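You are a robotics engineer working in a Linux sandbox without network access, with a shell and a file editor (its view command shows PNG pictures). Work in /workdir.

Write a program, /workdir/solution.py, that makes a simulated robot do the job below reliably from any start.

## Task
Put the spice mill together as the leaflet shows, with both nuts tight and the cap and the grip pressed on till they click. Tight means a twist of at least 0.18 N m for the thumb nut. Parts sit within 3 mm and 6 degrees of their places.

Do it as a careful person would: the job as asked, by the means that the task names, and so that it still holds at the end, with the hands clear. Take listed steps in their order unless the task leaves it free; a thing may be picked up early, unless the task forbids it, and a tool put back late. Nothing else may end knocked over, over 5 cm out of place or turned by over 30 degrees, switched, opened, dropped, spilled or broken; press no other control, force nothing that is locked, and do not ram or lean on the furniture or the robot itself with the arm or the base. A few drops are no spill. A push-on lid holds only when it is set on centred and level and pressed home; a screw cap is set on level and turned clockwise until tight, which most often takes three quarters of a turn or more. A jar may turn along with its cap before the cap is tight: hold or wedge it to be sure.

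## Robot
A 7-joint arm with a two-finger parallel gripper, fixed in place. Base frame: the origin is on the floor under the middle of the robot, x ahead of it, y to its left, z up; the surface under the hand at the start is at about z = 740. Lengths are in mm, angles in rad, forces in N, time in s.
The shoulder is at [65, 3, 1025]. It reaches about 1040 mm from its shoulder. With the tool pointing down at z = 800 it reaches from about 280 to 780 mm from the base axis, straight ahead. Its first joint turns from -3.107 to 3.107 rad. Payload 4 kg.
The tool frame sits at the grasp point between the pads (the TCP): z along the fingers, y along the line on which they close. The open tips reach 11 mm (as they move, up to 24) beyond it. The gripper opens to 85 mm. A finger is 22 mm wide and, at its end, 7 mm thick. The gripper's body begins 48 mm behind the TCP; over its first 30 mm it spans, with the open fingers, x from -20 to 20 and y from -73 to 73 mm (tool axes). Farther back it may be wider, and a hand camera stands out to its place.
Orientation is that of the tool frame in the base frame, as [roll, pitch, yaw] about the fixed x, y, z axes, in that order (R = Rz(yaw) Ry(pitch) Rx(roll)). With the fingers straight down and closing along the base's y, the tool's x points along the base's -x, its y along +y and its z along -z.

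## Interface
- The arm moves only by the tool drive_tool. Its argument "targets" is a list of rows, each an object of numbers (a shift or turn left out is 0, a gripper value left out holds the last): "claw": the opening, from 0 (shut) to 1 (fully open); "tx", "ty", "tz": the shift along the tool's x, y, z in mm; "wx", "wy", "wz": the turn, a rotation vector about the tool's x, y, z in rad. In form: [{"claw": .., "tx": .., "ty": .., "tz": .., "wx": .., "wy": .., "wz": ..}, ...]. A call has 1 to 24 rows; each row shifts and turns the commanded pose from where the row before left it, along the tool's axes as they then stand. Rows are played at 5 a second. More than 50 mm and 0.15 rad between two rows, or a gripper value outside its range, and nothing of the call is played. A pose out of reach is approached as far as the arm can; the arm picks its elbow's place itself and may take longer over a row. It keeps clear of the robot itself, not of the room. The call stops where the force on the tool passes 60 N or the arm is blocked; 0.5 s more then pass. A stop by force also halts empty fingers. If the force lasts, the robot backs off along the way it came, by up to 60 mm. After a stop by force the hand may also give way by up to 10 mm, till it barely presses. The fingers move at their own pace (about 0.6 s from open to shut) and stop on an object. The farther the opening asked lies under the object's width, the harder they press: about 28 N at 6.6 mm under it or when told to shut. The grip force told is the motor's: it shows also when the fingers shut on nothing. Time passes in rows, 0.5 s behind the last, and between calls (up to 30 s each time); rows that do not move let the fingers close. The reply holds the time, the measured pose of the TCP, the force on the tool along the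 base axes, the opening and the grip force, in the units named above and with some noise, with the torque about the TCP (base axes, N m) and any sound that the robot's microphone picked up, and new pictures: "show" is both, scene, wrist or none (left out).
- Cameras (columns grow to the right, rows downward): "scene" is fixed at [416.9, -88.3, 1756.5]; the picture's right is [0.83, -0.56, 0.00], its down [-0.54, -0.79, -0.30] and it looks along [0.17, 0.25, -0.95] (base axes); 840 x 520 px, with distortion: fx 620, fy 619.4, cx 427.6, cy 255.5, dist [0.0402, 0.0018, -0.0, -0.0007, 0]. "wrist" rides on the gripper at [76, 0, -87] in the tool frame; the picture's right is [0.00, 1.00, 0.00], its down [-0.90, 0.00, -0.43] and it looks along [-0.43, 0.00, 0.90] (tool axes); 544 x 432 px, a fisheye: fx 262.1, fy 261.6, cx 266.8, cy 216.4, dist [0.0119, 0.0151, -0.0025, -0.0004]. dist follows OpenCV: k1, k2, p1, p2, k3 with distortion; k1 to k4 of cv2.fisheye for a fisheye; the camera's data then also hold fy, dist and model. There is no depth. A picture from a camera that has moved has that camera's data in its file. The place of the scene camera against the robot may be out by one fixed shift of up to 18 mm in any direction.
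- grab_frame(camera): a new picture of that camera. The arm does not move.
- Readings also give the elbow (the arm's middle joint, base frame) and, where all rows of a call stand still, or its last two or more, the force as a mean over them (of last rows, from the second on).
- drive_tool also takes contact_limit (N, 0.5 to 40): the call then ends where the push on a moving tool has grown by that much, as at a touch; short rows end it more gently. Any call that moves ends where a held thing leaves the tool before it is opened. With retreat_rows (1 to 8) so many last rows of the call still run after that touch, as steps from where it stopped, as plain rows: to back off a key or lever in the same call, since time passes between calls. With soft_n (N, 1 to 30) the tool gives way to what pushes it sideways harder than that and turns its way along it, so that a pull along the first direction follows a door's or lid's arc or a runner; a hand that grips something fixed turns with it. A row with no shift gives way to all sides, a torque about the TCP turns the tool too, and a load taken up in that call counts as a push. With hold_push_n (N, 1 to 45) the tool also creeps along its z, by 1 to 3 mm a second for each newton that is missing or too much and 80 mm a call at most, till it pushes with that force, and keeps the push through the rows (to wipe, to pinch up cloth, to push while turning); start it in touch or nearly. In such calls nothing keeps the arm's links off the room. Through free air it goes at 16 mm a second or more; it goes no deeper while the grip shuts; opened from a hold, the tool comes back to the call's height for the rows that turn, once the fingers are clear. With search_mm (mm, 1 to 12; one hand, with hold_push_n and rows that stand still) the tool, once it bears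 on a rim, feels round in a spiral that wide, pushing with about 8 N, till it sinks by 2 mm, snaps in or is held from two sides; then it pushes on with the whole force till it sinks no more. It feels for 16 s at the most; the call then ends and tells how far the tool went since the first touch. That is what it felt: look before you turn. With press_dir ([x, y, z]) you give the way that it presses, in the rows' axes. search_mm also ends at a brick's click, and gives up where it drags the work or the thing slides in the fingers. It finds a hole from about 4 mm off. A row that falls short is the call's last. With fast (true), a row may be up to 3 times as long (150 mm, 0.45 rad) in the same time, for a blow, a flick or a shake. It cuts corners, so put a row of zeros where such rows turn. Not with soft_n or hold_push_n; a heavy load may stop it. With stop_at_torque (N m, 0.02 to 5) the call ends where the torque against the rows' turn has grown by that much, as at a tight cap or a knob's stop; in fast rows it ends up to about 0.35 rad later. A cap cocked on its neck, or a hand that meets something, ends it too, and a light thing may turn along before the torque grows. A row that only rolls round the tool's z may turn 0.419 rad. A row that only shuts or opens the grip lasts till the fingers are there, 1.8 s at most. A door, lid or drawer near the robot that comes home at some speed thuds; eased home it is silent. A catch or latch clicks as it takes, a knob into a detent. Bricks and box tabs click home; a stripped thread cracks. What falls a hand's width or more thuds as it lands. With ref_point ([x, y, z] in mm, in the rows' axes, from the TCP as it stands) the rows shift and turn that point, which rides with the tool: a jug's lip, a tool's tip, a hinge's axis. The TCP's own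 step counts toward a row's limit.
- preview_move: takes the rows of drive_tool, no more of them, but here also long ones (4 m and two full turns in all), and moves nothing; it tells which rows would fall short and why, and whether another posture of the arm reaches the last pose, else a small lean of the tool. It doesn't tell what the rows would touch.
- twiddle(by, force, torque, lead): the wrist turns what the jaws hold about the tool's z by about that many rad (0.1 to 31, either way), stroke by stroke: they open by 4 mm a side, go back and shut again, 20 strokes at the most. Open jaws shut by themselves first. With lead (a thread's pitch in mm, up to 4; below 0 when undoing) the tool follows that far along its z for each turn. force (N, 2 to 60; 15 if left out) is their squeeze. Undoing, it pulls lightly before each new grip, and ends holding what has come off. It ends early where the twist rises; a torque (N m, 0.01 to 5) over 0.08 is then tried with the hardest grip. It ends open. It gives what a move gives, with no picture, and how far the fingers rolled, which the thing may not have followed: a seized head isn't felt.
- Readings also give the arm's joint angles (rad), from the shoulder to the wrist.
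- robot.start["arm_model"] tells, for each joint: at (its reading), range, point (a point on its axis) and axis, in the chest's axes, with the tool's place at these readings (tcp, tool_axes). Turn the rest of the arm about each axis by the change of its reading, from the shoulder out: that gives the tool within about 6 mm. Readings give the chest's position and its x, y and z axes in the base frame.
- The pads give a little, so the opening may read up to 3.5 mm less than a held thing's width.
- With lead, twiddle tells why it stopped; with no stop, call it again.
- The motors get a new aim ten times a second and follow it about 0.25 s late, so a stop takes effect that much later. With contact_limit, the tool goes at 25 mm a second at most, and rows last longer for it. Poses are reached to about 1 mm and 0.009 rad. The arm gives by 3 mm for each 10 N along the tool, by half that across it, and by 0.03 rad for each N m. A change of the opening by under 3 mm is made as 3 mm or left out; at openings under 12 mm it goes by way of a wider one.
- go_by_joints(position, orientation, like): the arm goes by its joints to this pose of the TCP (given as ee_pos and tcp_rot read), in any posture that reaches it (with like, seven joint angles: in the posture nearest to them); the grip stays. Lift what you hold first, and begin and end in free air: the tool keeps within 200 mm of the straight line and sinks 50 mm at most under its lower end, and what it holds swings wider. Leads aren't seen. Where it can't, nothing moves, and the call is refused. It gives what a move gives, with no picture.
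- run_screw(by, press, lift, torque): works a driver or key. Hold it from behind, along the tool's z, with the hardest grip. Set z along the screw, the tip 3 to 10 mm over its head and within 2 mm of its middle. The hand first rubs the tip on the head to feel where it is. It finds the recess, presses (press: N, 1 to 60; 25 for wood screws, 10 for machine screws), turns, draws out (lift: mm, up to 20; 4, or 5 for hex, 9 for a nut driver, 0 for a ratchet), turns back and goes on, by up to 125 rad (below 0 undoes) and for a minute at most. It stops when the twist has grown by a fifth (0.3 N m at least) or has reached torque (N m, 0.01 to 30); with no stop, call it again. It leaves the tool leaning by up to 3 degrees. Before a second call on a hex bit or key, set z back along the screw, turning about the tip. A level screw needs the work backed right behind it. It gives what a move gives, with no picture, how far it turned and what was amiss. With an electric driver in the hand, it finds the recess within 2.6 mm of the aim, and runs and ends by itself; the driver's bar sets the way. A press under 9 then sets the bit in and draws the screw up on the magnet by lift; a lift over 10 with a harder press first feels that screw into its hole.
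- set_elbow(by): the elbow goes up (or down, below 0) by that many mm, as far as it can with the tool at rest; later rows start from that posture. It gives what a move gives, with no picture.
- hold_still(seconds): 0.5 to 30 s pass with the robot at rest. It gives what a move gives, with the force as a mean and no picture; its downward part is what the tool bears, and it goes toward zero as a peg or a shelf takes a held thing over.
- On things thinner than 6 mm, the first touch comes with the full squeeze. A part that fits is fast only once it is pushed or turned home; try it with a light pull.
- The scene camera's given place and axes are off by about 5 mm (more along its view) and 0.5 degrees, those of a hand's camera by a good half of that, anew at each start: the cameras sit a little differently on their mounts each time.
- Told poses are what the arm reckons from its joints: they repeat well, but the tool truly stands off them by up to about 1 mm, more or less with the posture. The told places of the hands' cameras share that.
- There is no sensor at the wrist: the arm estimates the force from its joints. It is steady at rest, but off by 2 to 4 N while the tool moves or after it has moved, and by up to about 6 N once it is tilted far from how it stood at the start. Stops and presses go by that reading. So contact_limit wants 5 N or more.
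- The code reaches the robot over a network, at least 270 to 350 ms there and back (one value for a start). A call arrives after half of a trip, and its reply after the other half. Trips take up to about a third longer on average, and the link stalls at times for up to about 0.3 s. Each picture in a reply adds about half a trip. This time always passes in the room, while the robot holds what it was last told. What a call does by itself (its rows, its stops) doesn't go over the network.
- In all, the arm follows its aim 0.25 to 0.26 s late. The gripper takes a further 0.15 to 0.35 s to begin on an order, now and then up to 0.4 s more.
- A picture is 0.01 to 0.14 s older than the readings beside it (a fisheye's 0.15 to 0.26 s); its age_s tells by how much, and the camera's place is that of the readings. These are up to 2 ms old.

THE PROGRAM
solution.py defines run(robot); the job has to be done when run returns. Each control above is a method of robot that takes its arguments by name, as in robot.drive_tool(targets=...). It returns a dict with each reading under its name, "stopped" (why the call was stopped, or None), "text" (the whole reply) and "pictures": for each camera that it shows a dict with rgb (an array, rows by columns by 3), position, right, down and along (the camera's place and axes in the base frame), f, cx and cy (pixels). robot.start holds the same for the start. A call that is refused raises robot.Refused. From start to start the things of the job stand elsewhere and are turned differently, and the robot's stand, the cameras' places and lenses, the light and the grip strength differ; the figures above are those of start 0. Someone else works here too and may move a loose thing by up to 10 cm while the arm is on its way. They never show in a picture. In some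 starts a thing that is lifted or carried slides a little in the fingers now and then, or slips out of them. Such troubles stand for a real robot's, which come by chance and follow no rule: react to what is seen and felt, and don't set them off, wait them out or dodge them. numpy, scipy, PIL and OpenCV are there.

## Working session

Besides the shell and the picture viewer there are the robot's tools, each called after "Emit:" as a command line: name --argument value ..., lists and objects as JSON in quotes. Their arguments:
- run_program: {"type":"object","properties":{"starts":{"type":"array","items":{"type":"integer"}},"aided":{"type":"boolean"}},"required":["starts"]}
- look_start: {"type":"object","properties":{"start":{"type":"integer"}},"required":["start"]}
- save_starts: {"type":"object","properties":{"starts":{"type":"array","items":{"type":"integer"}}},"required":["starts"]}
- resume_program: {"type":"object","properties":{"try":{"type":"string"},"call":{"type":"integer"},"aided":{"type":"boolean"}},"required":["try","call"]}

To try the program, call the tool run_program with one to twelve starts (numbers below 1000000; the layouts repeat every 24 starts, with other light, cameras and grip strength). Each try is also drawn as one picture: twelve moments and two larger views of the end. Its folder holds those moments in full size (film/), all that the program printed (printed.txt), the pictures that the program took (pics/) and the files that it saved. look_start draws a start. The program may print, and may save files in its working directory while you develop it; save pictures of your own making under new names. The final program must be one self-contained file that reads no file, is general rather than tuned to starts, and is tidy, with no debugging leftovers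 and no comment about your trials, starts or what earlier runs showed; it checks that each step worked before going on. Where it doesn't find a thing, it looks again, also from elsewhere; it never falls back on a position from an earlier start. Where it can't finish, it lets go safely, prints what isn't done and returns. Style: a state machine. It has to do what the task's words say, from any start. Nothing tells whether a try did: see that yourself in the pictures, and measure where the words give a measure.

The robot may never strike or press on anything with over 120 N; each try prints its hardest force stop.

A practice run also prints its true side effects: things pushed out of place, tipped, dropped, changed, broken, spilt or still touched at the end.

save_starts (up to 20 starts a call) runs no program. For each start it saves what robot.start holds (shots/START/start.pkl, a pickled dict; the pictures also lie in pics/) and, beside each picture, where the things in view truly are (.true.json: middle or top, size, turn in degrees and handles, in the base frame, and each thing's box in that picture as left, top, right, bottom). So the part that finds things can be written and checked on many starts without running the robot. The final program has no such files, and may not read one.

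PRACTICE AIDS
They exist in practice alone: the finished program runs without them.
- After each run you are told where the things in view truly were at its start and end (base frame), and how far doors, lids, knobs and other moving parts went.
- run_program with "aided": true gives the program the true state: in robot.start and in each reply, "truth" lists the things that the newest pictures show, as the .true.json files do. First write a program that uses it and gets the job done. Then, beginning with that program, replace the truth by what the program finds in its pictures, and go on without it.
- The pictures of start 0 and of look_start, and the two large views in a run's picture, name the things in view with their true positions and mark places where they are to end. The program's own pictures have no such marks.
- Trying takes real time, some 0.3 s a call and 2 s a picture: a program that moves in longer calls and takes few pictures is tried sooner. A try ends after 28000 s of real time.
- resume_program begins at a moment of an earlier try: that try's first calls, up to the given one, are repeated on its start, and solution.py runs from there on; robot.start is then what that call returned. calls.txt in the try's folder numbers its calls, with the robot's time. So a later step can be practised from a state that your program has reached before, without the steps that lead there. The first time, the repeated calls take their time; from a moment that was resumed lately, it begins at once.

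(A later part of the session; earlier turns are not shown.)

Emit:
run_program --starts '[34,35,36,37,38,39,40,41]'

```text
start 34: the program ran to its end; ended at 564 s after 144 calls; force stops 0; side effects: none; picture: runs/019_start34/film.png
truly, at the start (base frame, mm): spice mill body middle [681.0, -11.0, 792.0], turned -31.0 degrees; spice catcher middle [651.0, 280.0, 762.0], turned -83.0 degrees; mill deck middle [752.0, 253.0, 756.0], turned -83.0 degrees; grinding ring middle [579.0, 170.0, 755.0], turned -83.0 degrees; grinding spindle middle [665.0, 171.0, 805.0], turned -83.0 degrees; brass hopper middle [744.0, -270.0, 767.0], turned -90.0 degrees; hopper cover middle [654.0, -210.0, 750.0], turned -90.0 degrees; red collar middle [654.0, -290.0, 750.0], turned -90.0 degrees; crank arm middle [562.0, -229.0, 756.0], turned -90.0 degrees; thumb nut middle [561.0, 309.0, 752.0], turned -83.0 degrees; thumb nut middle [569.0, 247.0, 752.0], turned -83.0 degrees; spindle cap middle [654.0, -350.0, 753.0], turned -90.0 degrees; crank grip middle [580.0, -455.0, 753.0], turned -31.0 degrees; teal mill tray middle [661.0, 241.0, 749.0], turned -83.0 degrees
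truly, at the end (base frame, mm): spice mill body middle [559.0, -14.0, 792.0], turned -91.0 degrees; spice catcher middle [546.0, -14.0, 771.0], turned -91.0 degrees; mill deck middle [560.0, -14.0, 821.0], turned -91.0 degrees; grinding ring middle [560.0, -14.0, 822.0], turned -120.0 degrees; grinding spindle middle [560.0, -14.0, 856.0], turned -90.0 degrees; brass hopper middle [560.0, -14.0, 854.0], turned -91.0 degrees; hopper cover middle [654.0, -210.0, 750.0], turned -90.0 degrees; red collar middle [654.0, -290.0, 750.0], turned -90.0 degrees; crank arm middle [562.0, -229.0, 756.0], turned -90.0 degrees; thumb nut middle [561.0, 309.0, 752.0], turned -83.0 degrees; thumb nut middle [561.0, 54.0, 843.0], turned -145.0 degrees; spindle cap middle [654.0, -350.0, 753.0], turned -90.0 degrees; crank grip middle [580.0, -455.0, 753.0], turned -31.0 degrees; teal mill tray middle [661.0, 241.0, 749.0], turned -83.0 degrees; spice mill leaflet middle [927.0, -20.0, 873.0], turned -90.0 degrees; blue mill tray middle [652.0, -270.0, 746.0], turned -90.0 degrees
first thumb nut: it is not home
first thumb nut: something is in the way of the fingers
first thumb nut: the arm did not get there
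first thumb nut: the arm did not get there
first thumb nut: the arm did not get there
first thumb nut: the arm did not get there
first thumb nut: the arm did not get there
Not done: first thumb nut, second thumb nut, hopper cover, red collar, crank arm, spindle cap, crank grip

start 35: the program ran to its end; ended at 940 s after 154 calls; force stops 0; side effects: none; picture: runs/019_start35/film.png
truly, at the start (base frame, mm): spice mill body middle [608.0, -87.0, 792.0], turned -166.0 degrees; spice catcher middle [640.0, 205.0, 762.0], turned -82.0 degrees; mill deck middle [741.0, 179.0, 756.0], turned -82.0 degrees; grinding ring middle [570.0, 93.0, 755.0], turned -82.0 degrees; grinding spindle middle [655.0, 96.0, 805.0], turned -82.0 degrees; brass hopper middle [744.0, -370.0, 767.0], turned -90.0 degrees; hopper cover middle [654.0, -310.0, 750.0], turned -90.0 degrees; red collar middle [654.0, -390.0, 750.0], turned -90.0 degrees; crank arm middle [606.0, -557.0, 751.0], turned -120.0 degrees; thumb nut middle [550.0, 232.0, 752.0], turned -82.0 degrees; thumb nut middle [559.0, 171.0, 752.0], turned -82.0 degrees; spindle cap middle [654.0, -450.0, 753.0], turned -90.0 degrees; crank grip middle [540.0, -419.0, 759.0], turned 2.0 degrees; teal mill tray middle [650.0, 166.0, 749.0], turned -82.0 degrees
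truly, at the end (base frame, mm): spice mill body middle [550.0, -104.0, 792.0], turned -103.0 degrees; spice catcher middle [538.0, -101.0, 771.0], turned -102.0 degrees; mill deck middle [549.0, -104.0, 821.0], turned -103.0 degrees; grinding ring middle [383.0, 281.0, 750.0], turned -65.0 degrees; grinding spindle middle [655.0, 96.0, 805.0], turned -82.0 degrees; brass hopper middle [744.0, -370.0, 767.0], turned -90.0 degrees; hopper cover middle [654.0, -310.0, 750.0], turned -90.0 degrees; red collar middle [654.0, -390.0, 750.0], turned -90.0 degrees; crank arm middle [606.0, -557.0, 751.0], turned -120.0 degrees; thumb nut middle [550.0, 232.0, 752.0], turned -82.0 degrees; thumb nut middle [559.0, 171.0, 752.0], turned -82.0 degrees; spindle cap middle [654.0, -450.0, 753.0], turned -90.0 degrees; crank grip middle [540.0, -419.0, 759.0], turned 2.0 degrees; teal mill tray middle [650.0, 166.0, 749.0], turned -82.0 degrees
Not done: grinding ring, spindle, hopper, first thumb nut, second thumb nut, hopper cover, red collar, crank arm, spindle cap, crank grip

start 36: the program ran to its end; ended at 1093 s after 247 calls; force stops 0; side effects: none; picture: runs/019_start36/film.png
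truly, at the start (base frame, mm): spice mill body middle [670.0, 32.0, 792.0], turned -30.0 degrees; spice catcher middle [668.0, 326.0, 762.0], turned -91.0 degrees; mill deck middle [764.0, 285.0, 756.0], turned -91.0 degrees; grinding ring middle [581.0, 227.0, 755.0], turned -91.0 degrees; grinding spindle middle [666.0, 216.0, 805.0], turned -91.0 degrees; brass hopper middle [744.0, -220.0, 767.0], turned -90.0 degrees; hopper cover middle [654.0, -160.0, 750.0], turned -90.0 degrees; red collar middle [654.0, -240.0, 750.0], turned -90.0 degrees; crank arm middle [600.0, -405.0, 751.0], turned -143.0 degrees; thumb nut middle [583.0, 367.0, 752.0], turned -91.0 degrees; thumb nut middle [582.0, 305.0, 752.0], turned -91.0 degrees; spindle cap middle [654.0, -300.0, 753.0], turned -90.0 degrees; crank grip middle [497.0, -242.0, 753.0], turned 73.0 degrees; blue mill tray middle [652.0, -220.0, 746.0], turned -90.0 degrees; teal mill tray middle [672.0, 286.0, 749.0], turned -91.0 degrees; spice mill leaflet middle [933.0, 33.0, 873.0], turned -90.0 degrees
truly, at the end (base frame, mm): spice mill body middle [561.0, 39.0, 792.0], turned -85.0 degrees; spice catcher middle [547.0, 39.0, 771.0], turned -85.0 degrees; mill deck middle [562.0, 38.0, 821.0], turned -85.0 degrees; brass hopper middle [561.0, 38.0, 854.0], turned -86.0 degrees; hopper cover middle [562.0, 38.0, 881.0], turned -48.0 degrees; crank arm middle [565.0, 0.0, 905.0], turned -85.0 degrees; thumb nut middle [566.0, -29.0, 843.0], turned -135.0 degrees; thumb nut middle [555.0, 107.0, 843.0], turned -143.0 degrees; spindle cap middle [562.0, 37.0, 915.0], turned -33.0 degrees; crank grip middle [497.0, -242.0, 753.0], turned 73.0 degrees; blue mill tray middle [652.0, -220.0, 746.0], turned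 -90.0 degrees; tea towel middle [442.0, -549.0, 764.0], its own corners [[556.0, -565.0, 741.0], [463.0, -520.0, 741.0], [324.0, -595.0, 741.0], [390.0, -508.0, 741.0]], 19% lying open
hopper: it is not clearly where it was
crank grip: there is no way to take it
crank grip: there is no way to take it
crank grip: there is no way to take it
crank grip: there is no way to take it
crank grip: there is no way to take it
crank grip: there is no way to take it
crank grip: there is no way to take it
Not done: crank grip

start 37: the program ran to its end; ended at 555 s after 143 calls; force stops 0; side effects: none; picture: runs/019_start37/film.png
truly, at the start (base frame, mm): spice mill body middle [711.0, 75.0, 792.0], turned 127.0 degrees; spice catcher middle [661.0, 374.0, 762.0], turned -94.0 degrees; mill deck middle [754.0, 327.0, 756.0], turned -94.0 degrees; grinding ring middle [568.0, 281.0, 755.0], turned -94.0 degrees; grinding spindle middle [652.0, 264.0, 805.0], turned -94.0 degrees; brass hopper middle [744.0, -170.0, 767.0], turned -90.0 degrees; hopper cover middle [654.0, -110.0, 750.0], turned -90.0 degrees; red collar middle [654.0, -190.0, 750.0], turned -90.0 degrees; crank arm middle [584.0, -147.0, 756.0], turned 103.0 degrees; thumb nut middle [578.0, 420.0, 752.0], turned -94.0 degrees; thumb nut middle [574.0, 358.0, 752.0], turned -94.0 degrees; spindle cap middle [654.0, -250.0, 753.0], turned -90.0 degrees; crank grip middle [581.0, -356.0, 753.0], turned -57.0 degrees
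truly, at the end (base frame, mm): spice mill body middle [560.0, 83.0, 792.0], turned -82.0 degrees; spice catcher middle [548.0, 82.0, 771.0], turned -82.0 degrees; mill deck middle [561.0, 82.0, 821.0], turned -82.0 degrees; grinding ring middle [560.0, 82.0, 822.0], turned -102.0 degrees; grinding spindle middle [560.0, 83.0, 856.0], turned -84.0 degrees; brass hopper middle [561.0, 83.0, 854.0], turned -82.0 degrees; hopper cover middle [654.0, -110.0, 750.0], turned -90.0 degrees; red collar middle [654.0, -190.0, 750.0], turned -90.0 degrees; crank arm middle [584.0, -147.0, 756.0], turned 103.0 degrees; thumb nut middle [578.0, 420.0, 752.0], turned -94.0 degrees; thumb nut middle [551.0, 150.0, 843.0], turned -137.0 degrees; spindle cap middle [654.0, -250.0, 753.0], turned -90.0 degrees; crank grip middle [581.0, -356.0, 753.0], turned -57.0 degrees; teal mill tray middle [662.0, 334.0, 749.0], turned -94.0 degrees; blue mill tray middle [652.0, -170.0, 746.0], turned -90.0 degrees; spice mill leaflet middle [930.0, 93.0, 873.0], turned -90.0 degrees
first thumb nut: it is not home
first thumb nut: something is in the way of the fingers
first thumb nut: the arm did not get there
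first thumb nut: the arm did not get there
first thumb nut: the arm did not get there
first thumb nut: the arm did not get there
first thumb nut: the arm did not get there
Not done: first thumb nut, second thumb nut, hopper cover, red collar, crank arm, spindle cap, crank grip

start 38: the program ran to its end; ended at 1248 s after 316 calls; force stops 0; side effects: none; picture: runs/019_start38/film.png
truly, at the start (base frame, mm): spice mill body middle [706.0, 28.0, 792.0], turned -28.0 degrees; spice catcher middle [664.0, 338.0, 762.0], turned -94.0 degrees; mill deck middle [757.0, 291.0, 756.0], turned -94.0 degrees; grinding ring middle [572.0, 244.0, 755.0], turned -94.0 degrees; grinding spindle middle [656.0, 228.0, 805.0], turned -94.0 degrees; brass hopper middle [752.0, -216.0, 767.0], turned -90.0 degrees; hopper cover middle [662.0, -156.0, 750.0], turned -90.0 degrees; red collar middle [661.0, -236.0, 750.0], turned -90.0 degrees; crank arm middle [570.0, -174.0, 756.0], turned -90.0 degrees; thumb nut middle [581.0, 383.0, 752.0], turned -94.0 degrees; thumb nut middle [577.0, 321.0, 752.0], turned -94.0 degrees; spindle cap middle [661.0, -296.0, 753.0], turned -90.0 degrees; crank grip middle [560.0, -435.0, 753.0], turned 106.0 degrees; blue mill tray middle [660.0, -216.0, 746.0], turned -90.0 degrees; tea towel middle [442.0, -549.0, 764.0], its own corners [[556.0, -565.0, 741.0], [463.0, -520.0, 741.0], [324.0, -595.0, 741.0], [390.0, -508.0, 741.0]], 19% lying open
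truly, at the end (base frame, mm): spice mill body middle [562.0, 41.0, 792.0], turned -85.0 degrees; spice catcher middle [550.0, 40.0, 771.0], turned -85.0 degrees; mill deck middle [563.0, 41.0, 821.0], turned -85.0 degrees; grinding ring middle [563.0, 41.0, 822.0], turned -112.0 degrees; brass hopper middle [563.0, 41.0, 854.0], turned -85.0 degrees; hopper cover middle [563.0, 41.0, 881.0], turned -49.0 degrees; red collar middle [563.0, 41.0, 891.0], turned -62.0 degrees; crank arm middle [567.0, 3.0, 905.0], turned -84.0 degrees; thumb nut middle [568.0, -27.0, 843.0], turned -174.0 degrees; thumb nut middle [556.0, 109.0, 843.0], turned -142.0 degrees; spindle cap middle [563.0, 40.0, 915.0], turned -28.0 degrees; crank grip middle [571.0, -36.0, 920.0], turned 38.0 degrees; blue mill tray middle [660.0, -216.0, 746.0], turned -90.0 degrees; teal mill tray middle [666.0, 297.0, 749.0], turned -94.0 degrees
hopper: it is not clearly where it was
second thumb nut: stopped in row 7: the held thing left the tool; the commanded pose is now the measured one
crank arm: stopped in row 3: the held thing left the tool; the commanded pose is now the measured one
crank grip: stopped in row 8: the held thing left the tool; the commanded pose is now the measured one

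start 39: the program ran to its end; ended at 151 s after 71 calls; force stops 0; side effects: none; picture: runs/019_start39/film.png
truly, at the start (base frame, mm): spice mill body middle [506.0, 503.0, 792.0], turned -136.0 degrees; spice catcher middle [301.0, 679.0, 762.0], turned -42.0 degrees; mill deck middle [395.0, 724.0, 756.0], turned -42.0 degrees; grinding ring middle [319.0, 548.0, 755.0], turned -42.0 degrees; grinding spindle middle [383.0, 605.0, 805.0], turned -42.0 degrees; brass hopper middle [753.0, 378.0, 767.0], turned -39.0 degrees; hopper cover middle [650.0, 345.0, 750.0], turned -39.0 degrees; red collar middle [712.0, 295.0, 750.0], turned -39.0 degrees; crank arm middle [607.0, 261.0, 756.0], turned -39.0 degrees; thumb nut middle [214.0, 642.0, 752.0], turned -42.0 degrees; thumb nut middle [260.0, 601.0, 752.0], turned -42.0 degrees; spindle cap middle [759.0, 257.0, 753.0], turned -39.0 degrees; crank grip middle [699.0, 155.0, 759.0], turned -160.0 degrees
truly, at the end (base frame, mm): spice mill body middle [506.0, 503.0, 792.0], turned -136.0 degrees; spice catcher middle [301.0, 679.0, 762.0], turned -42.0 degrees; mill deck middle [395.0, 724.0, 756.0], turned -42.0 degrees; grinding ring middle [319.0, 548.0, 755.0], turned -42.0 degrees; grinding spindle middle [383.0, 605.0, 805.0], turned -42.0 degrees; brass hopper middle [753.0, 378.0, 767.0], turned -39.0 degrees; hopper cover middle [650.0, 345.0, 750.0], turned -39.0 degrees; red collar middle [712.0, 295.0, 750.0], turned -39.0 degrees; crank arm middle [607.0, 261.0, 756.0], turned -39.0 degrees; thumb nut middle [214.0, 642.0, 752.0], turned -42.0 degrees; thumb nut middle [260.0, 601.0, 752.0], turned -42.0 degrees; spindle cap middle [759.0, 257.0, 753.0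], turned -39.0 degrees; crank grip middle [699.0, 155.0, 759.0], turned -160.0 degrees
body: the trays are not in sight
body: the trays are not in sight
body: the trays are not in sight
body: the trays are not in sight
body: the trays are not in sight
body: the trays are not in sight
body: the trays are not in sight
Not done: body, spice catcher, deck, grinding ring, spindle, hopper, first thumb nut, second thumb nut, hopper cover, red collar, crank arm, spindle cap, crank grip

start 40: the program ran to its end; ended at 682 s after 183 calls; force stops 0; side effects: none; picture: runs/019_start40/film.png
truly, at the start (base frame, mm): spice mill body middle [655.0, -89.0, 792.0], turned -90.0 degrees; spice catcher middle [667.0, 222.0, 762.0], turned -94.0 degrees; mill deck middle [761.0, 176.0, 756.0], turned -94.0 degrees; grinding ring middle [575.0, 128.0, 755.0], turned -94.0 degrees; grinding spindle middle [660.0, 113.0, 805.0], turned -94.0 degrees; brass hopper middle [744.0, -320.0, 767.0], turned -90.0 degrees; hopper cover middle [654.0, -260.0, 750.0], turned -90.0 degrees; red collar middle [654.0, -340.0, 750.0], turned -90.0 degrees; crank arm middle [495.0, -322.0, 751.0], turned 76.0 degrees; thumb nut middle [584.0, 268.0, 752.0], turned -94.0 degrees; thumb nut middle [580.0, 206.0, 752.0], turned -94.0 degrees; spindle cap middle [654.0, -400.0, 753.0], turned -90.0 degrees; crank grip middle [641.0, -486.0, 753.0], turned 78.0 degrees
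truly, at the end (base frame, mm): spice mill body middle [561.0, -69.0, 792.0], turned -97.0 degrees; spice catcher middle [549.0, -68.0, 771.0], turned -97.0 degrees; mill deck middle [561.0, -69.0, 821.0], turned -97.0 degrees; grinding ring middle [561.0, -69.0, 822.0], turned -119.0 degrees; grinding spindle middle [559.0, -69.0, 856.0], turned -86.0 degrees; brass hopper middle [558.0, -69.0, 854.0], turned -81.0 degrees; hopper cover middle [654.0, -260.0, 750.0], turned -90.0 degrees; red collar middle [654.0, -340.0, 750.0], turned -90.0 degrees; crank arm middle [495.0, -322.0, 751.0], turned 76.0 degrees; thumb nut middle [584.0, 268.0, 752.0], turned -94.0 degrees; thumb nut middle [580.0, 206.0, 752.0], turned -94.0 degrees; spindle cap middle [654.0, -400.0, 753.0], turned -90.0 degrees; crank grip middle [641.0, -486.0, 753.0], turned 78.0 degrees; teal mill tray middle [669.0, 182.0, 749.0], turned -94.0 degrees
hopper: it is not on the mill
hopper: it is nowhere in sight
hopper: it is nowhere in sight
hopper: it is nowhere in sight
hopper: it is nowhere in sight
hopper: it is nowhere in sight
hopper: it is nowhere in sight
Not done: hopper, first thumb nut, second thumb nut, hopper cover, red collar, crank arm, spindle cap, crank grip

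start 41: the program ran to its end; ended at 1050 s after 248 calls; force stops 0; side effects: none; picture: runs/019_start41/film.png
truly, at the start (base frame, mm): spice mill body middle [633.0, 71.0, 792.0], turned -47.0 degrees; spice catcher middle [657.0, 384.0, 762.0], turned -90.0 degrees; mill deck middle [754.0, 345.0, 756.0], turned -90.0 degrees; grinding ring middle [572.0, 283.0, 755.0], turned -90.0 degrees; grinding spindle middle [657.0, 274.0, 805.0], turned -90.0 degrees; brass hopper middle [757.0, -190.0, 767.0], turned -85.0 degrees; hopper cover middle [663.0, -138.0, 750.0], turned -85.0 degrees; red collar middle [669.0, -217.0, 750.0], turned -85.0 degrees; crank arm middle [562.0, -237.0, 756.0], turned -89.0 degrees; thumb nut middle [571.0, 423.0, 752.0], turned -90.0 degrees; thumb nut middle [572.0, 361.0, 752.0], turned -90.0 degrees; spindle cap middle [674.0, -277.0, 753.0], turned -85.0 degrees; crank grip middle [491.0, -243.0, 753.0], turned -89.0 degrees; teal mill tray middle [662.0, 344.0, 749.0], turned -90.0 degrees
truly, at the end (base frame, mm): spice mill body middle [550.0, 73.0, 792.0], turned -82.0 degrees; spice catcher middle [538.0, 71.0, 771.0], turned -81.0 degrees; mill deck middle [550.0, 72.0, 821.0], turned -82.0 degrees; grinding ring middle [550.0, 73.0, 822.0], turned 24.0 degrees; brass hopper middle [550.0, 73.0, 854.0], turned -81.0 degrees; hopper cover middle [551.0, 73.0, 881.0], turned -49.0 degrees; red collar middle [550.0, 73.0, 891.0], turned -57.0 degrees; crank arm middle [557.0, 35.0, 905.0], turned -80.0 degrees; thumb nut middle [540.0, 140.0, 843.0], turned 175.0 degrees; thumb nut middle [560.0, 6.0, 843.0], turned -160.0 degrees; spindle cap middle [551.0, 72.0, 915.0], turned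 31.0 degrees; crank grip middle [564.0, -3.0, 920.0], turned -29.0 degrees; blue mill tray middle [666.0, -198.0, 746.0], turned -85.0 degrees; teal mill tray middle [662.0, 344.0, 749.0], turned -90.0 degrees
```

```bash
cd /workdir/dev && cat tr.sh; X='search [a-z]+ (\(|None)|leg ' W=230 ./tr.sh 019_start34 "PICK first" | head -50
```

```text
#!/bin/bash
# tr.sh run [from-pattern] : compact trace
f=$(ls -d ../runs/$1* | head -1)/trace.txt
sed -n "/${2:-LOCATE body}/,\$p" $f | grep -v -E "${X:-== (PICK|AIM|INSERT|FASTEN|CHECK|SET_DOWN)}" | sed -E 's/stopped in row [0-9]+: the force on the tool changed by as much as was asked.*/TOUCH/; s/. stopped in row 3: it sank and bears again, or is held from two sides; the commanded pose is now the measured one/SANK/; s/the tool went since the first touch://; s/  +/ /g; s/\[ /[/g' | cut -c1-${W:-260}
[95] == PICK first thumb nut t=305 cpu=58 mb=505
[95] grasp [569.09 245.88 771.19] ([0. 0. 0.], -0.00) 43.30 False ([-0. -0. 0.], -0.13)
[99] closed [0.15 -0. -0.09] 24.00 24.70 (-0.60, -1.60, 0.50)
[100] == AIM first thumb nut t=316 cpu=58 mb=505
[101] load [0.36 1.1 -0.63] [0. 0. 0.] 0.67 (0.66, 0.67, 0.62, 0.50, 0.08, 0.09, 0.48)
[101] mill [559.25 -15.41 739.83] [0.1 0.17 -0.05] -0.15 0.82
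[101] == INSERT first thumb nut t=320 cpu=59 mb=505
[106] in 0.24 [-68.26 -0.11 101.95] (-1.20, -1.60, 1.20) None
[106] == THREAD first thumb nut t=330 cpu=59 mb=505
[108] lag [0. 0. -6.] [0. 0. 0.] (-1.60, 0.50, -6.60) 528.25
[108] pull (-1.50, 0.33, -6.00) 0.00
[109] == SCREW first thumb nut t=335 cpu=59 mb=505
[110] twiddle fingers rolled: 15.01 | strokes: 6 [-70.41 -0.43 100.17]
[111] twiddle fingers rolled: 12.566 | strokes: 5 [-70.4 0.09 98.36]
[112] stopped: twiddle it turns too hard, or the strokes slip, at about 0.24 N m
[112] twiddle fingers rolled: 8.727 | strokes: 5 | stopped: it turns too hard, or the strokes slip, at about 0.24 N m [-70.24 -0.51 97.04]
[114] == CHECK first thumb nut t=515 cpu=59 mb=505
[114] mill [559.8 -15.13 739.85] [0.55 0.29 0.02] 0.12 0.67
[114] check [-68.17 -0.32 95.9 ] 0.62 59.89 0.64 (0.64, 0.51, 0.47, 0.33)
[114] SETBACK it is not home
[114] == RECOVER first thumb nut t=515 cpu=59 mb=505
[117] == PICK first thumb nut t=520 cpu=59 mb=505
[117] grasp [560.91 53.16 862.28] ([-0. -0. 0.], 0.13) 43.30 False ([-0. 0.01 0. ], 0.13)
[119] lag [-2.26 0.25 40.52] [-0.01 -0. 2.13] (-0.60, -1.90, -0.70) 538.96
[120] SETBACK something is in the way of the fingers
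[120] == RECOVER first thumb nut t=528 cpu=61 mb=505
[121] lag [-1.7 -0.09 39.92] [-0.01 -0. 2.13] (-1.80, 0.30, 0.50) 526.94
[123] lag [-2.26 -0.26 40.22] [-0.01 -0. 2.13] (-1.60, -0.70, -1.40) 540.04
[123] == LOCATE first thumb nut t=533 cpu=61 mb=505
[123] == EXAMINE first thumb nut t=533 cpu=61 mb=505
[125] lag [-2.06 -8.62 49.94] [0.02 -0. -2.54] (-0.90, -0.40, -0.40) 536.08
[125] SETBACK the arm did not get there
[125] == RECOVER first thumb nut t=536 cpu=61 mb=505
[127] lag [-1.35 -1.06 -20.1 ] [-0.01 -0.01 0. ] (0.90, -0.90, 0.20) 566.36
[127] == LOCATE first thumb nut t=540 cpu=61 mb=505
[127] == EXAMINE first thumb nut t=540 cpu=61 mb=505
[129] lag [-5.96 -10.52 69.84] [0.03 -0.01 -2.54] (0.20, -0.20, 0.50) 536.08
[129] SETBACK the arm did not get there
[129] == RECOVER first thumb nut t=542 cpu=61 mb=505
[131] lag [-1.19 -1.31 -25.29] [-0. 0. 0.01] (-0.90, -0.60, -1.40) 569.31
[131] == LOCATE first thumb nut t=545 cpu=61 mb=505
[131] == EXAMINE first thumb nut t=545 cpu=61 mb=505
[133] lag [-8.96 -13.22 83.84] [0.04 -0.01 -2.55] (-1.20, -1.10, 0.40) 536.08
[133] SETBACK the arm did not get there
[133] == RECOVER first thumb nut t=548 cpu=61 mb=505
[135] lag [-0.72 -1.59 -24.88] [-0. 0. -0.] (-1.40, -1.40, -1.50) 571.15
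[135] == LOCATE first thumb nut t=552 cpu=61 mb=505
[135] == EXAMINE first thumb nut t=552 cpu=61 mb=505
[137] lag [-13.46 -15.82 98.84] [0.05 -0.01 -2.55] (-1.10, -1.60, -0.40) 536.08
[137] SETBACK the arm did not get there
```

```bash
cd /workdir/dev && X='search [a-z]+ (\(|None)|leg ' W=200 ./tr.sh 019_start35 "LOCATE grinding ring" | head -45
```

```text
[53] == LOCATE grinding ring t=208 cpu=49 mb=504
[54] lag [-10.02 2.27 -3.81] [-0. 0.01 0.01] (-0.20, -0.20, 1.30) 530.68
[54] close [569.42 92.44 754.72] [-0.21 0.42 0.1 ] 1.68 0.01 0.82
[54] == PICK grinding ring t=238 cpu=75 mb=504
[54] grasp [569.42 92.44 776.31] ([-0. -0. 0.], 0.37) 72 True ([0. -0. 0.], -0.08)
[55] lag [-10.02 2.26 -4.21] [0. 0.01 0.01] (0.90, -0.50, 1.70) 528.48
[58] closed [0.36 0. -0.31] 53.40 36.40 (1.40, -1.60, 1.30)
[59] == SET_DOWN grinding ring t=275 cpu=102 mb=504
[60] load [-0.67 0.41 -1.15] [0. 0.01 0. ] 0.50 (0.48, 0.48, 0.47, 0.10, 0.12, 0.12, 0.47)
[62] down 6.97 (0.90, -0.90, 2.70)
[64] == LOCATE grinding ring t=289 cpu=103 mb=504
[65] close [405.66 253.42 749.96] [0.11 -0.13 -0.04] 0.93 0.00 0.77
[65] == PICK grinding ring t=318 cpu=130 mb=504
[65] grasp [405.66 253.42 771.55] ([0. 0. 0.], -0.09) 72 True ([-0. 0. 0.], 0.13)
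[69] closed [-0.11 -0. 0.55] 53.40 36.60 (-0.20, -1.30, 2.50)
[70] == SET_DOWN grinding ring t=353 cpu=155 mb=504
[71] load [-0.1 0.15 -0.44] [0. 0. -0.] 0.50 (0.50, 0.50, 0.50, 0.48, 0.09, 0.16, 0.45)
[73] down 6.40 (-0.50, -1.10, 1.60)
[75] == LOCATE grinding ring t=364 cpu=155 mb=504
[76] close [392.86 266.83 749.93] [0.54 0.3 -0.07] 12.65 0.00 0.74
[76] == PICK grinding ring t=391 cpu=180 mb=504
[76] grasp [392.86 266.83 771.52] ([0. 0. 0.], 0.07) 72 True ([-0. 0. 0.], 0.03)
[80] closed [-0.21 0. -0.02] 53.00 36.70 (0.80, -1.20, 1.80)
[81] == SET_DOWN grinding ring t=427 cpu=205 mb=504
[82] load [-0.04 0.41 -0.46] [0. 0. -0.] 0.50 (0.50, 0.50, 0.50, 0.48, 0.13, 0.15, 0.42)
[84] down 6.39 (0.90, -1.40, 1.50)
[86] == LOCATE grinding ring t=438 cpu=205 mb=504
[87] close [380.11 278.78 749.88] [0.34 0.13 -0.12] 10.50 0.00 0.76
[87] == PICK grinding ring t=465 cpu=231 mb=504
[87] grasp [380.11 278.78 771.47] ([0. 0. 0.], -0.01) 72 True ([-0. 0. 0.], -0.05)
[91] closed [-0.39 0. 0.13] 52.60 36.80 (-0.50, -0.90, 1.60)
[92] == SET_DOWN grinding ring t=504 cpu=259 mb=504
[93] load [0.05 0.43 -0.56] [-0. 0. -0.] 0.51 (0.51, 0.50, 0.50, 0.36, 0.15, 0.14, 0.40)
[95] down 6.34 (-0.60, -0.50, 2.30)
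[97] == LOCATE grinding ring t=515 cpu=259 mb=504
[98] close [367.52 291.38 749.89] [0.22 -0.02 -0.11] 10.98 0.00 0.76
[98] == PICK grinding ring t=545 cpu=287 mb=504
[98] grasp [367.52 291.38 771.48] ([0. 0. 0.], -0.04) 72 True ([-0. 0. 0.], -0.00)
[102] closed [0.04 0. -0.28] 52.60 36.70 (0.30, -0.50, 2.80)
[103] == SET_DOWN grinding ring t=583 cpu=315 mb=504
[104] load [-0.2 0.39 -0.39] [0. 0. -0.] 0.51 (0.51, 0.50, 0.50, 0.48, 0.07, 0.14, 0.41)
[106] down 6.28 (-3.00, -1.90, 1.20)
[108] == LOCATE grinding ring t=594 cpu=315 mb=504
[109] close [380.43 279.54 749.92] [0.22 0.2 -0.08] 10.94 0.00 0.78
[109] == PICK grinding ring t=624 cpu=343 mb=504
```

```bash
cd /workdir/dev && grep -h -E "^\[(11[0-9]|12[0-3])\]" ../runs/019_start34/calls.log | sed -E 's/chest position.*//' | cut -c1-420; grep -h "twiddle" ../runs/019_start3[4678]/trace.txt ../runs/019_start41/trace.txt | cut -c1-200
```

```text
[110] twiddle {'by': 31, 'force': 15, 'torque': 0.3, 'lead': 1.0} 0 -> time_s: 397.6 | ee_pos: [560.5, 53.5, 865.7] | tcp_rot: [3.128, 0.002, 2.82] | ft_force: [0.2, 0.8, -1.3] | mean force: [-0.02, 0.67, -1.11] | moment: [0.01, 0.08, -0.12] | opening: 36.5 | grip_force: 0.1 | joint angles: [0.618, 0.771, 0.894, 1.602, -0.674, 1.094, -3.005] | elbow: [307.1, 165.9, 1323.0] | 
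[111] twiddle {'by': 31, 'force': 15, 'torque': 0.3, 'lead': 1.0} 0 -> time_s: 457.0 | ee_pos: [560.9, 53.7, 863.9] | tcp_rot: [3.135, 0.009, 2.816] | ft_force: [-1.3, -0.3, -0.1] | mean force: [-1.11, -0.28, -0.17] | moment: [0.17, -0.06, 0.05] | opening: 37.2 | grip_force: 0.0 | joint angles: [0.625, 0.775, 0.895, 1.606, -0.67, 1.084, -3.016] | elbow: [305.8, 168.1, 1322.1] | 
[112] twiddle {'by': 31, 'force': 15, 'torque': 0.3, 'lead': 1.0} 0 -> time_s: 511.8 | ee_pos: [560.6, 53.9, 862.6] | tcp_rot: [-3.136, 0.016, -3.077] | ft_force: [-1.1, -2.0, -0.2] | mean force: [-0.89, -1.91, -0.3] | moment: [0.21, -0.04, -0.04] | opening: 37.2 | grip_force: 0.1 | joint angles: [0.59, 0.742, 0.808, 1.613, -0.6, 1.035, -2.683] | elbow: [303.0, 154.0, 1331.9] | 
[113] drive_tool {} 1 -> time_s: 513.3 | ee_pos: [560.6, 53.9, 862.6] | tcp_rot: [-3.136, 0.016, -3.077] | ft_force: [-0.9, -2.1, -0.2] | mean force: [-0.87, -1.94, -0.28] | moment: [0.23, -0.02, -0.04] | opening: 43.2 | grip_force: 0.2 | joint angles: [0.59, 0.742, 0.808, 1.613, -0.6, 1.035, -2.683] | elbow: [303.0, 154.0, 1331.9] | joints allow a turn about the tool's z of: [0.698, -6.283] | 
[114] drive_tool {'show': 'wrist'} 5 -> time_s: 515.1 | ee_pos: [559.6, 53.8, 907.7] | tcp_rot: [-3.136, 0.016, -3.077] | ft_force: [-0.7, -0.9, -1.4] | mean force: [-0.74, -0.81, -1.13] | moment: [0.31, 0.12, -0.07] | opening: 43.2 | grip_force: 0.1 | joint angles: [0.611, 0.682, 0.846, 1.559, -0.546, 1.134, -2.724] | elbow: [285.0, 148.0, 1347.9] | joints allow a turn about the tool's z of: [0.698, -6.283] | 
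[115] drive_tool {'show': 'both'} 2 -> time_s: 516.8 | ee_pos: [559.6, 53.8, 907.5] | tcp_rot: [-3.136, 0.016, -3.077] | ft_force: [-0.8, -0.9, -1.6] | mean force: [-0.67, -0.82, -1.52] | moment: [0.3, 0.1, -0.07] | opening: 43.2 | grip_force: 0.0 | joint angles: [0.611, 0.682, 0.846, 1.559, -0.546, 1.134, -2.724] | elbow: [285.0, 148.0, 1347.9] | joints allow a turn about the tool's z of: [0.698, -6.283] | 
[116] drive_tool {} 1 -> time_s: 518.3 | ee_pos: [559.6, 53.8, 907.5] | tcp_rot: [-3.136, 0.016, -3.077] | ft_force: [-0.7, -0.8, -1.7] | mean force: [-0.64, -0.85, -1.53] | moment: [0.28, 0.12, -0.08] | opening: 43.2 | grip_force: 0.1 | joint angles: [0.611, 0.682, 0.846, 1.559, -0.546, 1.134, -2.724] | elbow: [285.0, 148.0, 1347.9] | joints allow a turn about the tool's z of: [0.698, -6.283] | 
[117] drive_tool {} 5 -> time_s: 520.3 | ee_pos: [559.2, 54.0, 947.8] | tcp_rot: [-3.136, 0.016, -3.077] | ft_force: [-1.0, -1.8, -0.2] | moment: [0.32, 0.02, -0.05] | opening: 43.2 | grip_force: 0.1 | joint angles: [0.623, 0.635, 0.874, 1.496, -0.503, 1.23, -2.759] | elbow: [269.9, 142.0, 1360.9] | joints allow a turn about the tool's z of: [0.698, -6.283] | 
[118] drive_tool {} 24 -> time_s: 524.8 | ee_pos: [558.6, 53.8, 947.6] | tcp_rot: [3.133, 0.01, 2.361] | ft_force: [-0.5, -2.1, -0.6] | moment: [0.32, -0.06, -0.17] | opening: 43.2 | grip_force: 0.0 | joint angles: [0.745, 1.34, 2.054, 1.503, -1.356, 2.047, -3.056] | elbow: [371.9, 268.1, 1116.1] | out of reach, approached as far as the arm can: row 8 (row 8: joint 6, 7 at its end (1 is at the shoulder); short by 1.0
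[119] drive_tool {} 1 -> time_s: 525.9 | ee_pos: [558.6, 53.6, 947.8] | tcp_rot: [3.133, 0.009, 2.363] | ft_force: [-0.6, -1.9, -0.7] | mean force: [-0.66, -2.09, -0.66] | moment: [0.28, -0.08, -0.17] | opening: 43.2 | grip_force: 0.0 | joint angles: [0.744, 1.339, 2.053, 1.501, -1.356, 2.047, -3.054] | elbow: [371.9, 267.1, 1115.9] | joints allow a turn about the tool's z of: [0.0, -6.283] | 
[120] drive_tool {'contact_limit': 9.0} 8 -> time_s: 528.4 | ee_pos: [559.1, 53.2, 910.2] | tcp_rot: [3.133, 0.011, 2.363] | ft_force: [-1.7, 0.1, 0.4] | moment: [0.22, -0.09, 0.06] | opening: 43.2 | grip_force: 0.0 | joint angles: [0.778, 1.342, 1.941, 1.562, -1.34, 1.923, -3.054] | elbow: [363.0, 279.0, 1113.9] | joints allow a turn about the tool's z of: [0.0, -6.283] | 
[121] drive_tool {'show': 'both'} 2 -> time_s: 529.8 | ee_pos: [559.2, 53.1, 910.2] | tcp_rot: [3.133, 0.011, 2.363] | ft_force: [-1.8, 0.3, 0.5] | mean force: [-1.77, 0.1, 0.36] | moment: [0.18, -0.11, 0.05] | opening: 43.2 | grip_force: 0.0 | joint angles: [0.778, 1.342, 1.941, 1.562, -1.34, 1.923, -3.054] | elbow: [363.0, 279.0, 1113.9] | joints allow a turn about the tool's z of: [0.0, -6.283] | 
[122] drive_tool {} 1 -> time_s: 531.3 | ee_pos: [559.2, 53.1, 910.3] | tcp_rot: [3.133, 0.011, 2.363] | ft_force: [-1.8, 0.0, 0.3] | mean force: [-1.77, 0.06, 0.42] | moment: [0.22, -0.12, 0.05] | opening: 43.2 | grip_force: 0.1 | joint angles: [0.778, 1.342, 1.941, 1.562, -1.34, 1.923, -3.054] | elbow: [363.0, 279.0, 1113.9] | joints allow a turn about the tool's z of: [0.0, -6.283] | 
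[123] drive_tool {} 5 -> time_s: 533.2 | ee_pos: [558.6, 53.1, 950.5] | tcp_rot: [3.133, 0.009, 2.362] | ft_force: [-1.6, -0.7, -1.4] | moment: [0.27, -0.25, -0.09] | opening: 43.2 | grip_force: 0.0 | joint angles: [0.744, 1.333, 2.054, 1.496, -1.353, 2.049, -3.056] | elbow: [372.0, 267.0, 1118.0] | joints allow a turn about the tool's z of: [0.0, -6.283] | 
[110] twiddle fingers rolled: 15.01 | strokes: 6 [-70.41  -0.43 100.17]
[111] twiddle fingers rolled: 12.566 | strokes: 5 [-70.4    0.09  98.36]
[112] stopped: twiddle it turns too hard, or the strokes slip, at about 0.24 N m
[112] twiddle fingers rolled: 8.727 | strokes: 5 | stopped: it turns too hard, or the strokes slip, at about 0.24 N m [-70.24  -0.51  97.04]
[117] twiddle fingers rolled: 15.01 | strokes: 6 [-67.07  -0.33  98.52]
[118] twiddle fingers rolled: 15.708 | strokes: 6 [-67.53  -0.99  95.93]
[119] stopped: twiddle the twist at the wrist rose to the torque asked for
[119] twiddle fingers rolled: 6.51 | strokes: 5 | stopped: the twist at the wrist rose to the torque asked for [-67.76  -0.14  94.52]
[137] twiddle fingers rolled: 15.184 | strokes: 6 [ 69.89   0.28 100.8 ]
[138] twiddle fingers rolled: 15.708 | strokes: 6 [69.62 -0.53 98.61]
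[139] stopped: twiddle the twist at the wrist rose to the torque asked for
[139] twiddle fingers rolled: 5.847 | strokes: 4 | stopped: the twist at the wrist rose to the torque asked for [69.41 -0.08 97.49]
[112] twiddle fingers rolled: 15.01 | strokes: 6 [-70.59   3.57 101.52]
[113] twiddle fingers rolled: 15.708 | strokes: 6 [-70.67   2.95 101.31]
[114] stopped: twiddle it turns too hard, or the strokes slip, at about 0.29 N m
[114] twiddle fingers rolled: 5.585 | strokes: 4 | stopped: it turns too hard, or the strokes slip, at about 0.29 N m [-70.63   2.36 101.01]
[117] twiddle fingers rolled: 15.01 | strokes: 6 [-68.86   1.14 101.77]
[118] twiddle fingers rolled: 15.708 | strokes: 6 [-68.85   0.97 100.68]
[119] stopped: twiddle the twist at the wrist rose to the torque asked for
[119] twiddle fingers rolled: 6.51 | strokes: 5 | stopped: the twist at the wrist rose to the torque asked for [-68.89  -0.93 100.36]
[156] twiddle fingers rolled: 15.184 | strokes: 6 [ 67.33   0.81 101.71]
[157] twiddle fingers rolled: 15.708 | strokes: 6 [ 67.39   0.99 100.4 ]
[158] stopped: twiddle the twist at the wrist rose to the torque asked for
[158] twiddle fingers rolled: 5.864 | strokes: 4 | stopped: the twist at the wrist rose to the torque asked for [ 66.83   0.6  100.09]
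[117] twiddle fingers rolled: 15.01 | strokes: 6 [-65.87   1.56 100.22]
[118] twiddle fingers rolled: 15.708 | strokes: 6 [-65.95   1.36  97.5 ]
[119] stopped: twiddle the twist at the wrist rose to the torque asked for
[119] twiddle fingers rolled: 6.301 | strokes: 5 | stopped: the twist at the wrist rose to the torque asked for [-68.28  -0.54  97.39]
[141] twiddle fingers rolled: 15.184 | strokes: 6 [ 70.63   0.04 100.77]
[142] twiddle fingers rolled: 15.708 | strokes: 6 [70.7   0.11 98.99]
[143] stopped: twiddle the twist at the wrist rose to the torque asked for
[143] twiddle fingers rolled: 6.51 | strokes: 5 | stopped: the twist at the wrist rose to the torque asked for [68.67  0.97 98.18]
```

```bash
cd /workdir/dev && X='search [a-z]+ (\(|None)|leg |== (PICK|AIM|SET_D)' W=200 ./tr.sh 019_start35 "ORIENT" | head -42
```

```text
[0] == ORIENT body t=0 cpu=1 mb=91
[1] trays (([653.17 174.43 740.05], 0.50), ([659.89 -369.63 740.04], 0.55))
[1] == SURVEY body t=9 cpu=2 mb=152
[4] == CALIBRATE body t=18 cpu=36 mb=408
[10] mount 6 [1.96 -0.83 -3.93] [9.62 1.03 -6.61] [607.84 -88.25 740. ] -166.07 0.72
[10] bench ((teal tray, [648.17 164.35 746.25], 0.45), (blue tray, [652.25 -372.08 746.09], 0.47), (body, [607.84 -88.25 791.65], 0.72), (deck, [743.03 171.84 755.64], 0.53), (hopper, [745.17 -370.73 
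[10] == LOCATE body t=70 cpu=43 mb=504
[11] close [608.11 -88.19 791.75] [0.27 0.06 0.1 ] -166.08 0.02 0.75
[11] grasp [608.11 -88.19 799.44] ([0. 0. 0.], 0.40) 76 True ([-0. 0. 0.], 1.57)
[15] closed [0.4 0. 0.16] 58.10 36.60 (-1.20, 3.40, 1.40)
[17] load [-0.76 -0.17 -0.03] [0. 0.01 -0. ] 0.65 (0.63, 0.46, 0.40, 0.37, 0.34, 0.56, 0.39)
[19] down 6.44 (0.70, -1.10, -17.00)
[21] body [550.78 -104.78 740.14] [-0.11 -0.02 0.14] 0.74
[21] == LOCATE spice catcher t=110 cpu=45 mb=504
[22] close [639.94 203.75 762.21] [-0.41 -0.07 0.51] -81.63 0.02 0.60
[22] grasp [606.61 198.85 775.68] ([0.02 -0.15 0. ], -0.20) 35.50 False ([-0.03 -0.15 0. ], 0.00)
[26] closed [-0.03 0. 0.12] 17.60 37.20 (-0.10, -0.40, 0.50)
[29] load [0.72 0.83 -0.38] [0. 0.01 -0. ] 0.49 (0.48, 0.42, 0.48, 0.42, 0.39, 0.32, 0.38)
[29] mill [550.83 -104.41 740.06] [0.05 0.37 -0.08] -0.02 0.60
[29] == INSERT spice catcher t=134 cpu=47 mb=504
[34] in -0.83 [0.29 -2.1 14.35] (-1.30, -1.60, 0.20) None
[36] == CHECK spice catcher t=150 cpu=47 mb=504
[36] mill [550.61 -104.54 740.28] [-0.22 -0.13 0.22] 0.05 0.72
[36] check [-0.16 -1.94 13.77] 1.56 0.25 0.64 (0.64, 0.33, 0.31, 0.35, 0.26, 0.24)
[36] == LOCATE deck t=150 cpu=47 mb=504
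[37] close [740.2 178.09 755.52] [-2.84 6.25 -0.12] -81.55 0.02 0.86
[38] close [740.35 178.16 755.66] [0.15 0.07 0.14] -81.53 0.02 0.88
[38] grasp [747.7 128.8 764.07] ([0. 0. 0.], -0.04) 82 False ([0. -0. 0.], 0.10)
[42] closed [-0.37 0. 0.93] 62.80 36.90 (0.10, 0.10, 2.10)
[45] load [-0.75 0.15 3.18] [-0. 0.01 -0. ] 0.74 (0.46, 0.64, 0.71, 0.57, 0.13, 0.15, 0.47)
[45] mill [551. -104.41 740.34] [0.38 0.13 0.06] 0.05 0.75
[45] == INSERT deck t=174 cpu=49 mb=504
[50] in 33.68 [0.27 1.33 103.46] (-0.20, 0.40, 0.20) TOUCH
[51] search [-3.8, -0.1, -0.7] [1.28 -2.99 69.01]
[53] lag [-6.95 1.79 -3.9 ] [-0. 0.01 0.01] (-0.10, -0.10, 1.40) 524.87
[53] == CHECK deck t=208 cpu=49 mb=504
[53] mill [549.48 -105.01 740.28] [-1.51 -0.6 -0.06] -0.77 0.70
[53] check [0.33 0.39 71.81] 2.04 1.28 0.52 (0.39, 0.52, 0.48, 0.45, 0.40, 0.20)
[53] == LOCATE grinding ring t=208 cpu=49 mb=504
[54] lag [-10.02 2.27 -3.81] [-0. 0.01 0.01] (-0.20, -0.20, 1.30) 530.68
[54] close [569.42 92.44 754.72] [-0.21 0.42 0.1 ] 1.68 0.01 0.82
[54] grasp [569.42 92.44 776.31] ([-0. -0. 0.], 0.37) 72 True ([0. -0. 0.], -0.08)
```

```bash
cd /workdir/dev && grep -h -E "^\[(118)\]" ../runs/019_start34/calls.log | sed -E 's/.*elbow/elbow/' | cut -c1-900; grep -h -E "^\[(4[5-9]|5[0-3])\]" ../runs/019_start35/calls.log | sed -E 's/joint angles.*chest axes: [^|]*//; s/tcp_rot[^|]*\|//; s/moment[^|]*\|//' | cut -c1-420;  X='search [a-z]+ (\(|None)' W=200 ./tr.sh 019_start40 "LOCATE spindle" | head -48
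```

```text
elbow: [371.9, 268.1, 1116.1] | out of reach, approached as far as the arm can: row 8 (row 8: joint 6, 7 at its end (1 is at the shoulder); short by 1.0 mm and 0.087 rad) | joints allow a turn about the tool's z of: [0.0, -6.283] | chest position: [-0.1, -0.0, 1024.8] | chest axes: [[1.0, 0.0, 0.0], [0.0, 1.0, 0.0], [0.0, 0.0, 1.0]]
[45] drive_tool {'show': 'wrist'} 2 -> time_s: 174.1 | ee_pos: [491.5, -143.2, 874.8] |  ft_force: [-0.6, 0.4, -0.6] | mean force: [-0.68, 0.35, -0.54] |  opening: 62.8 | grip_force: 36.6 | 
[46] drive_tool {'contact_limit': 9} 7 -> time_s: 178.0 | ee_pos: [541.4, -153.3, 877.9] |  ft_force: [0.2, 0.8, -0.4] |  opening: 62.8 | grip_force: 36.1 | 
[47] drive_tool {'contact_limit': 9.0} 2 -> time_s: 179.2 | ee_pos: [541.1, -153.2, 872.9] |  ft_force: [-0.4, 0.7, 0.3] |  opening: 62.8 | grip_force: 36.2 | 
[48] drive_tool {'contact_limit': 9.0} 2 -> time_s: 180.6 | ee_pos: [541.8, -153.6, 869.5] |  ft_force: [-0.2, 0.0, 0.5] |  opening: 62.8 | grip_force: 36.9 | 
[49] drive_tool {'contact_limit': 9} 21 -> time_s: 182.6 | ee_pos: [542.3, -153.8, 867.0] |  ft_force: [-1.2, 1.6, 1.3] |  opening: 62.8 | grip_force: 36.4 | | stopped in row 6: the force on the tool changed by as much as was asked; the commanded pose now lies on the row's line, as far along as the tool got
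[50] drive_tool {'contact_limit': 9} 20 -> time_s: 184.4 | ee_pos: [542.4, -153.8, 867.0] |  ft_force: [-0.2, 0.4, 0.2] |  opening: 62.8 | grip_force: 36.5 | | stopped in row 4: the force on the tool changed by as much as was asked; the commanded pose now lies on the row's line, as far along as the tool got
[51] drive_tool {'hold_push_n': 7, 'search_mm': 4, 'press_dir': [0.003481647526308887, 0.0035941291088687328, 0.9999874801048517]} 3 -> time_s: 204.5 | ee_pos: [537.6, -153.6, 833.0] |  ft_force: [9.9, -5.7, 5.6] | mean force: [0.01, -0.14, 6.08] |  opening: 62.8 | grip_force: 36.4 | 
[52] drive_tool {} 1 -> time_s: 206.4 | ee_pos: [537.6, -153.6, 832.9] |  ft_force: [-0.8, -2.8, 2.0] | mean force: [-0.67, -2.81, 2.13] |  opening: 82.3 | grip_force: 0.1 | 
[53] drive_tool {'show': 'wrist'} 5 -> time_s: 208.3 | ee_pos: [530.4, -151.5, 874.1] |  ft_force: [-0.1, -0.1, 1.4] | mean force: [-0.16, -0.24, 1.67] |  opening: 82.3 | grip_force: 0.0 | 
[66] == LOCATE spindle t=217 cpu=50 mb=504
[67] close [658.84 111.16 804.55] [-2.37 0.34 -0.02] 86.08 0.00 0.70
[67] == PICK spindle t=220 cpu=51 mb=504
[67] grasp [658.84 111.16 823.95] ([0. 0. 0.], 0.01) 27.80 False ([0. 0. 0.], 0.27)
[69] leg 8 [1.36 -0.16 0.75] (-0.70, 0.70, 1.00)
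[70] leg 0 [-0.14 -0.86 -0.35] (-0.20, 0.80, 0.20)
[71] closed [0.03 0. -0.15] 9.90 28.60 (-0.40, 2.20, 0.10)
[72] == AIM spindle t=231 cpu=51 mb=504
[73] load [0.03 0.19 0.01] [-0.01 -0. -0. ] 0.39 (0.39, 0.33, 0.38, 0.32, 0.26, 0.30, 0.29)
[73] mill [561.91 -70.67 739.86] [0.58 -0.25 -0.07] 0.05 0.78
[73] == INSERT spindle t=236 cpu=52 mb=504
[75] leg 43 [-0.58 -0. 0.19] (-0.70, 0.40, -1.40)
[76] leg 38 [0.62 0.5 0.19] (-1.60, -0.90, -1.30)
[77] leg 15 [-0.38 -0. -0.21] (-0.40, 0.30, 0.30)
[79] in 11.49 [-0.21 -0. 67.49] (-0.40, 0.10, 0.60) TOUCH
[80] search [-4.6, -0.8, -1.0] [0.58 -4.28 55.1 ]
[82] lag [-2.1 -0.44 -5.19] [-0. 0.02 -0. ] (-1.60, -1.20, -1.10) 535.93
[82] == CHECK spindle t=270 cpu=52 mb=504
[82] mill [561.44 -70.5 739.84] [-0.47 0.17 -0.01] -0.00 0.85
[82] check [0.01 0.25 56.26] 0.18 180.26 0.74 (0.74, 0.64, 0.53, 0.47, 0.45, 0.43)
[82] == LOCATE hopper t=270 cpu=52 mb=504
[83] lag [-3.8 -1.7 -6.97] [-0. 0.01 -0. ] (0.00, -0.70, 0.40) 712.85
[83] close [745.07 -320.75 767.43] [-0.56 0.86 0.61] 89.76 0.02 0.73
[83] == PICK hopper t=275 cpu=53 mb=504
[83] grasp [744.24 -320.27 788.21] ([-0.08 -0.13 0. ], -0.09) 75.90 False ([-0.09 -0.12 0. ], -0.51)
[84] lag [-4.33 -0.61 -6.6 ] [-0. 0.01 -0. ] (-2.70, 0.50, 1.00) 711.92
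[85] leg 8 [-4.61 -1.43 -7.72] (-0.30, -0.90, 1.70)
[86] leg 0 [0.16 -0.43 -0.01] (-0.30, 0.00, 2.10)
[87] closed [-0.19 -0. 0.47] 58.10 28.90 (0.00, -0.30, 0.90)
[88] == AIM hopper t=286 cpu=53 mb=504
[90] lag [4.49 1.26 3.77] [-0. 0.02 -0.01] (0.60, 0.70, -0.90) 487.07
[90] load [0.04 0.12 1.59] [-0. 0.01 0. ] 0.48 (0.31, 0.45, 0.37, 0.25, 0.25, 0.15, 0.30)
[90] mill [562.28 -70.52 739.83] [0.83 -0.02 -0.01] -0.10 0.91
[90] guide [-0.26 -0.15 168.26] 180.25 0.42
[90] == INSERT hopper t=293 cpu=54 mb=504
[92] leg 92 [3.23 1.52 2.62] (-1.20, -0.50, 0.10)
[93] leg 87 [-0.07 0.02 -0.28] (-0.30, -0.30, 0.60)
[94] leg 15 [-0.07 -0.78 0.32] (-1.50, 0.60, 0.90)
[96] in 12.92 [0.32 -0.61 104.71] (-1.40, 0.00, 0.80) TOUCH
[97] stopped: drive_tooSANK
[97] search [-5.5, 2.2, -6.2] SANK [0.74 -6.77 98.46]
[99] in 6.62 [0.73 -6.67 98.46] (-0.90, -0.10, 1.40) TOUCH
[100] search [1.9, 1.5, -4.3] [-1.2 -4.67 93.96]
[102] == CHECK hopper t=345 cpu=54 mb=504
[102] mill [562.08 -70.05 739.83] [-0.2 0.47 -0. ] 0.03 0.85
[102] check [0.46 -0.24 91.95] 0.13 180.48 0.28 (0.28, 0.29, 0.32, 0.30, 0.26, 0.20)
[102] SETBACK it is not on the mill
[102] == RECOVER hopper t=345 cpu=56 mb=504
```

```bash
cd /workdir/dev && cat ../runs/019_start39/trace.txt | cut -c1-200 | head -12; ls ../runs/019_start39/pics | head; python - <<'E'
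import cv2,glob,numpy as np
f=sorted(glob.glob('../runs/019_start39/pics/*_scene.png'))[:4]
im=[cv2.imread(x) for x in f]
cv2.imwrite('m1.png',np.vstack([np.hstack(im[:2]),np.hstack(im[2:4])]))
E
```

```text
[0] == ORIENT body t=0 cpu=1 mb=91
[1] trays ()
[3] trays ()
[5] trays ()
[7] trays ()
[8] SETBACK the trays are not in sight
[8] == RECOVER body t=22 cpu=2 mb=142
[10] == ORIENT body t=26 cpu=2 mb=142
[11] trays ()
[13] trays ()
[15] trays ()
[17] trays ()
000_scene.json
000_scene.png
000_wrist.json
000_wrist.png
003_scene.json
003_scene.png
005_scene.json
005_scene.png
008_scene.json
008_scene.png
```

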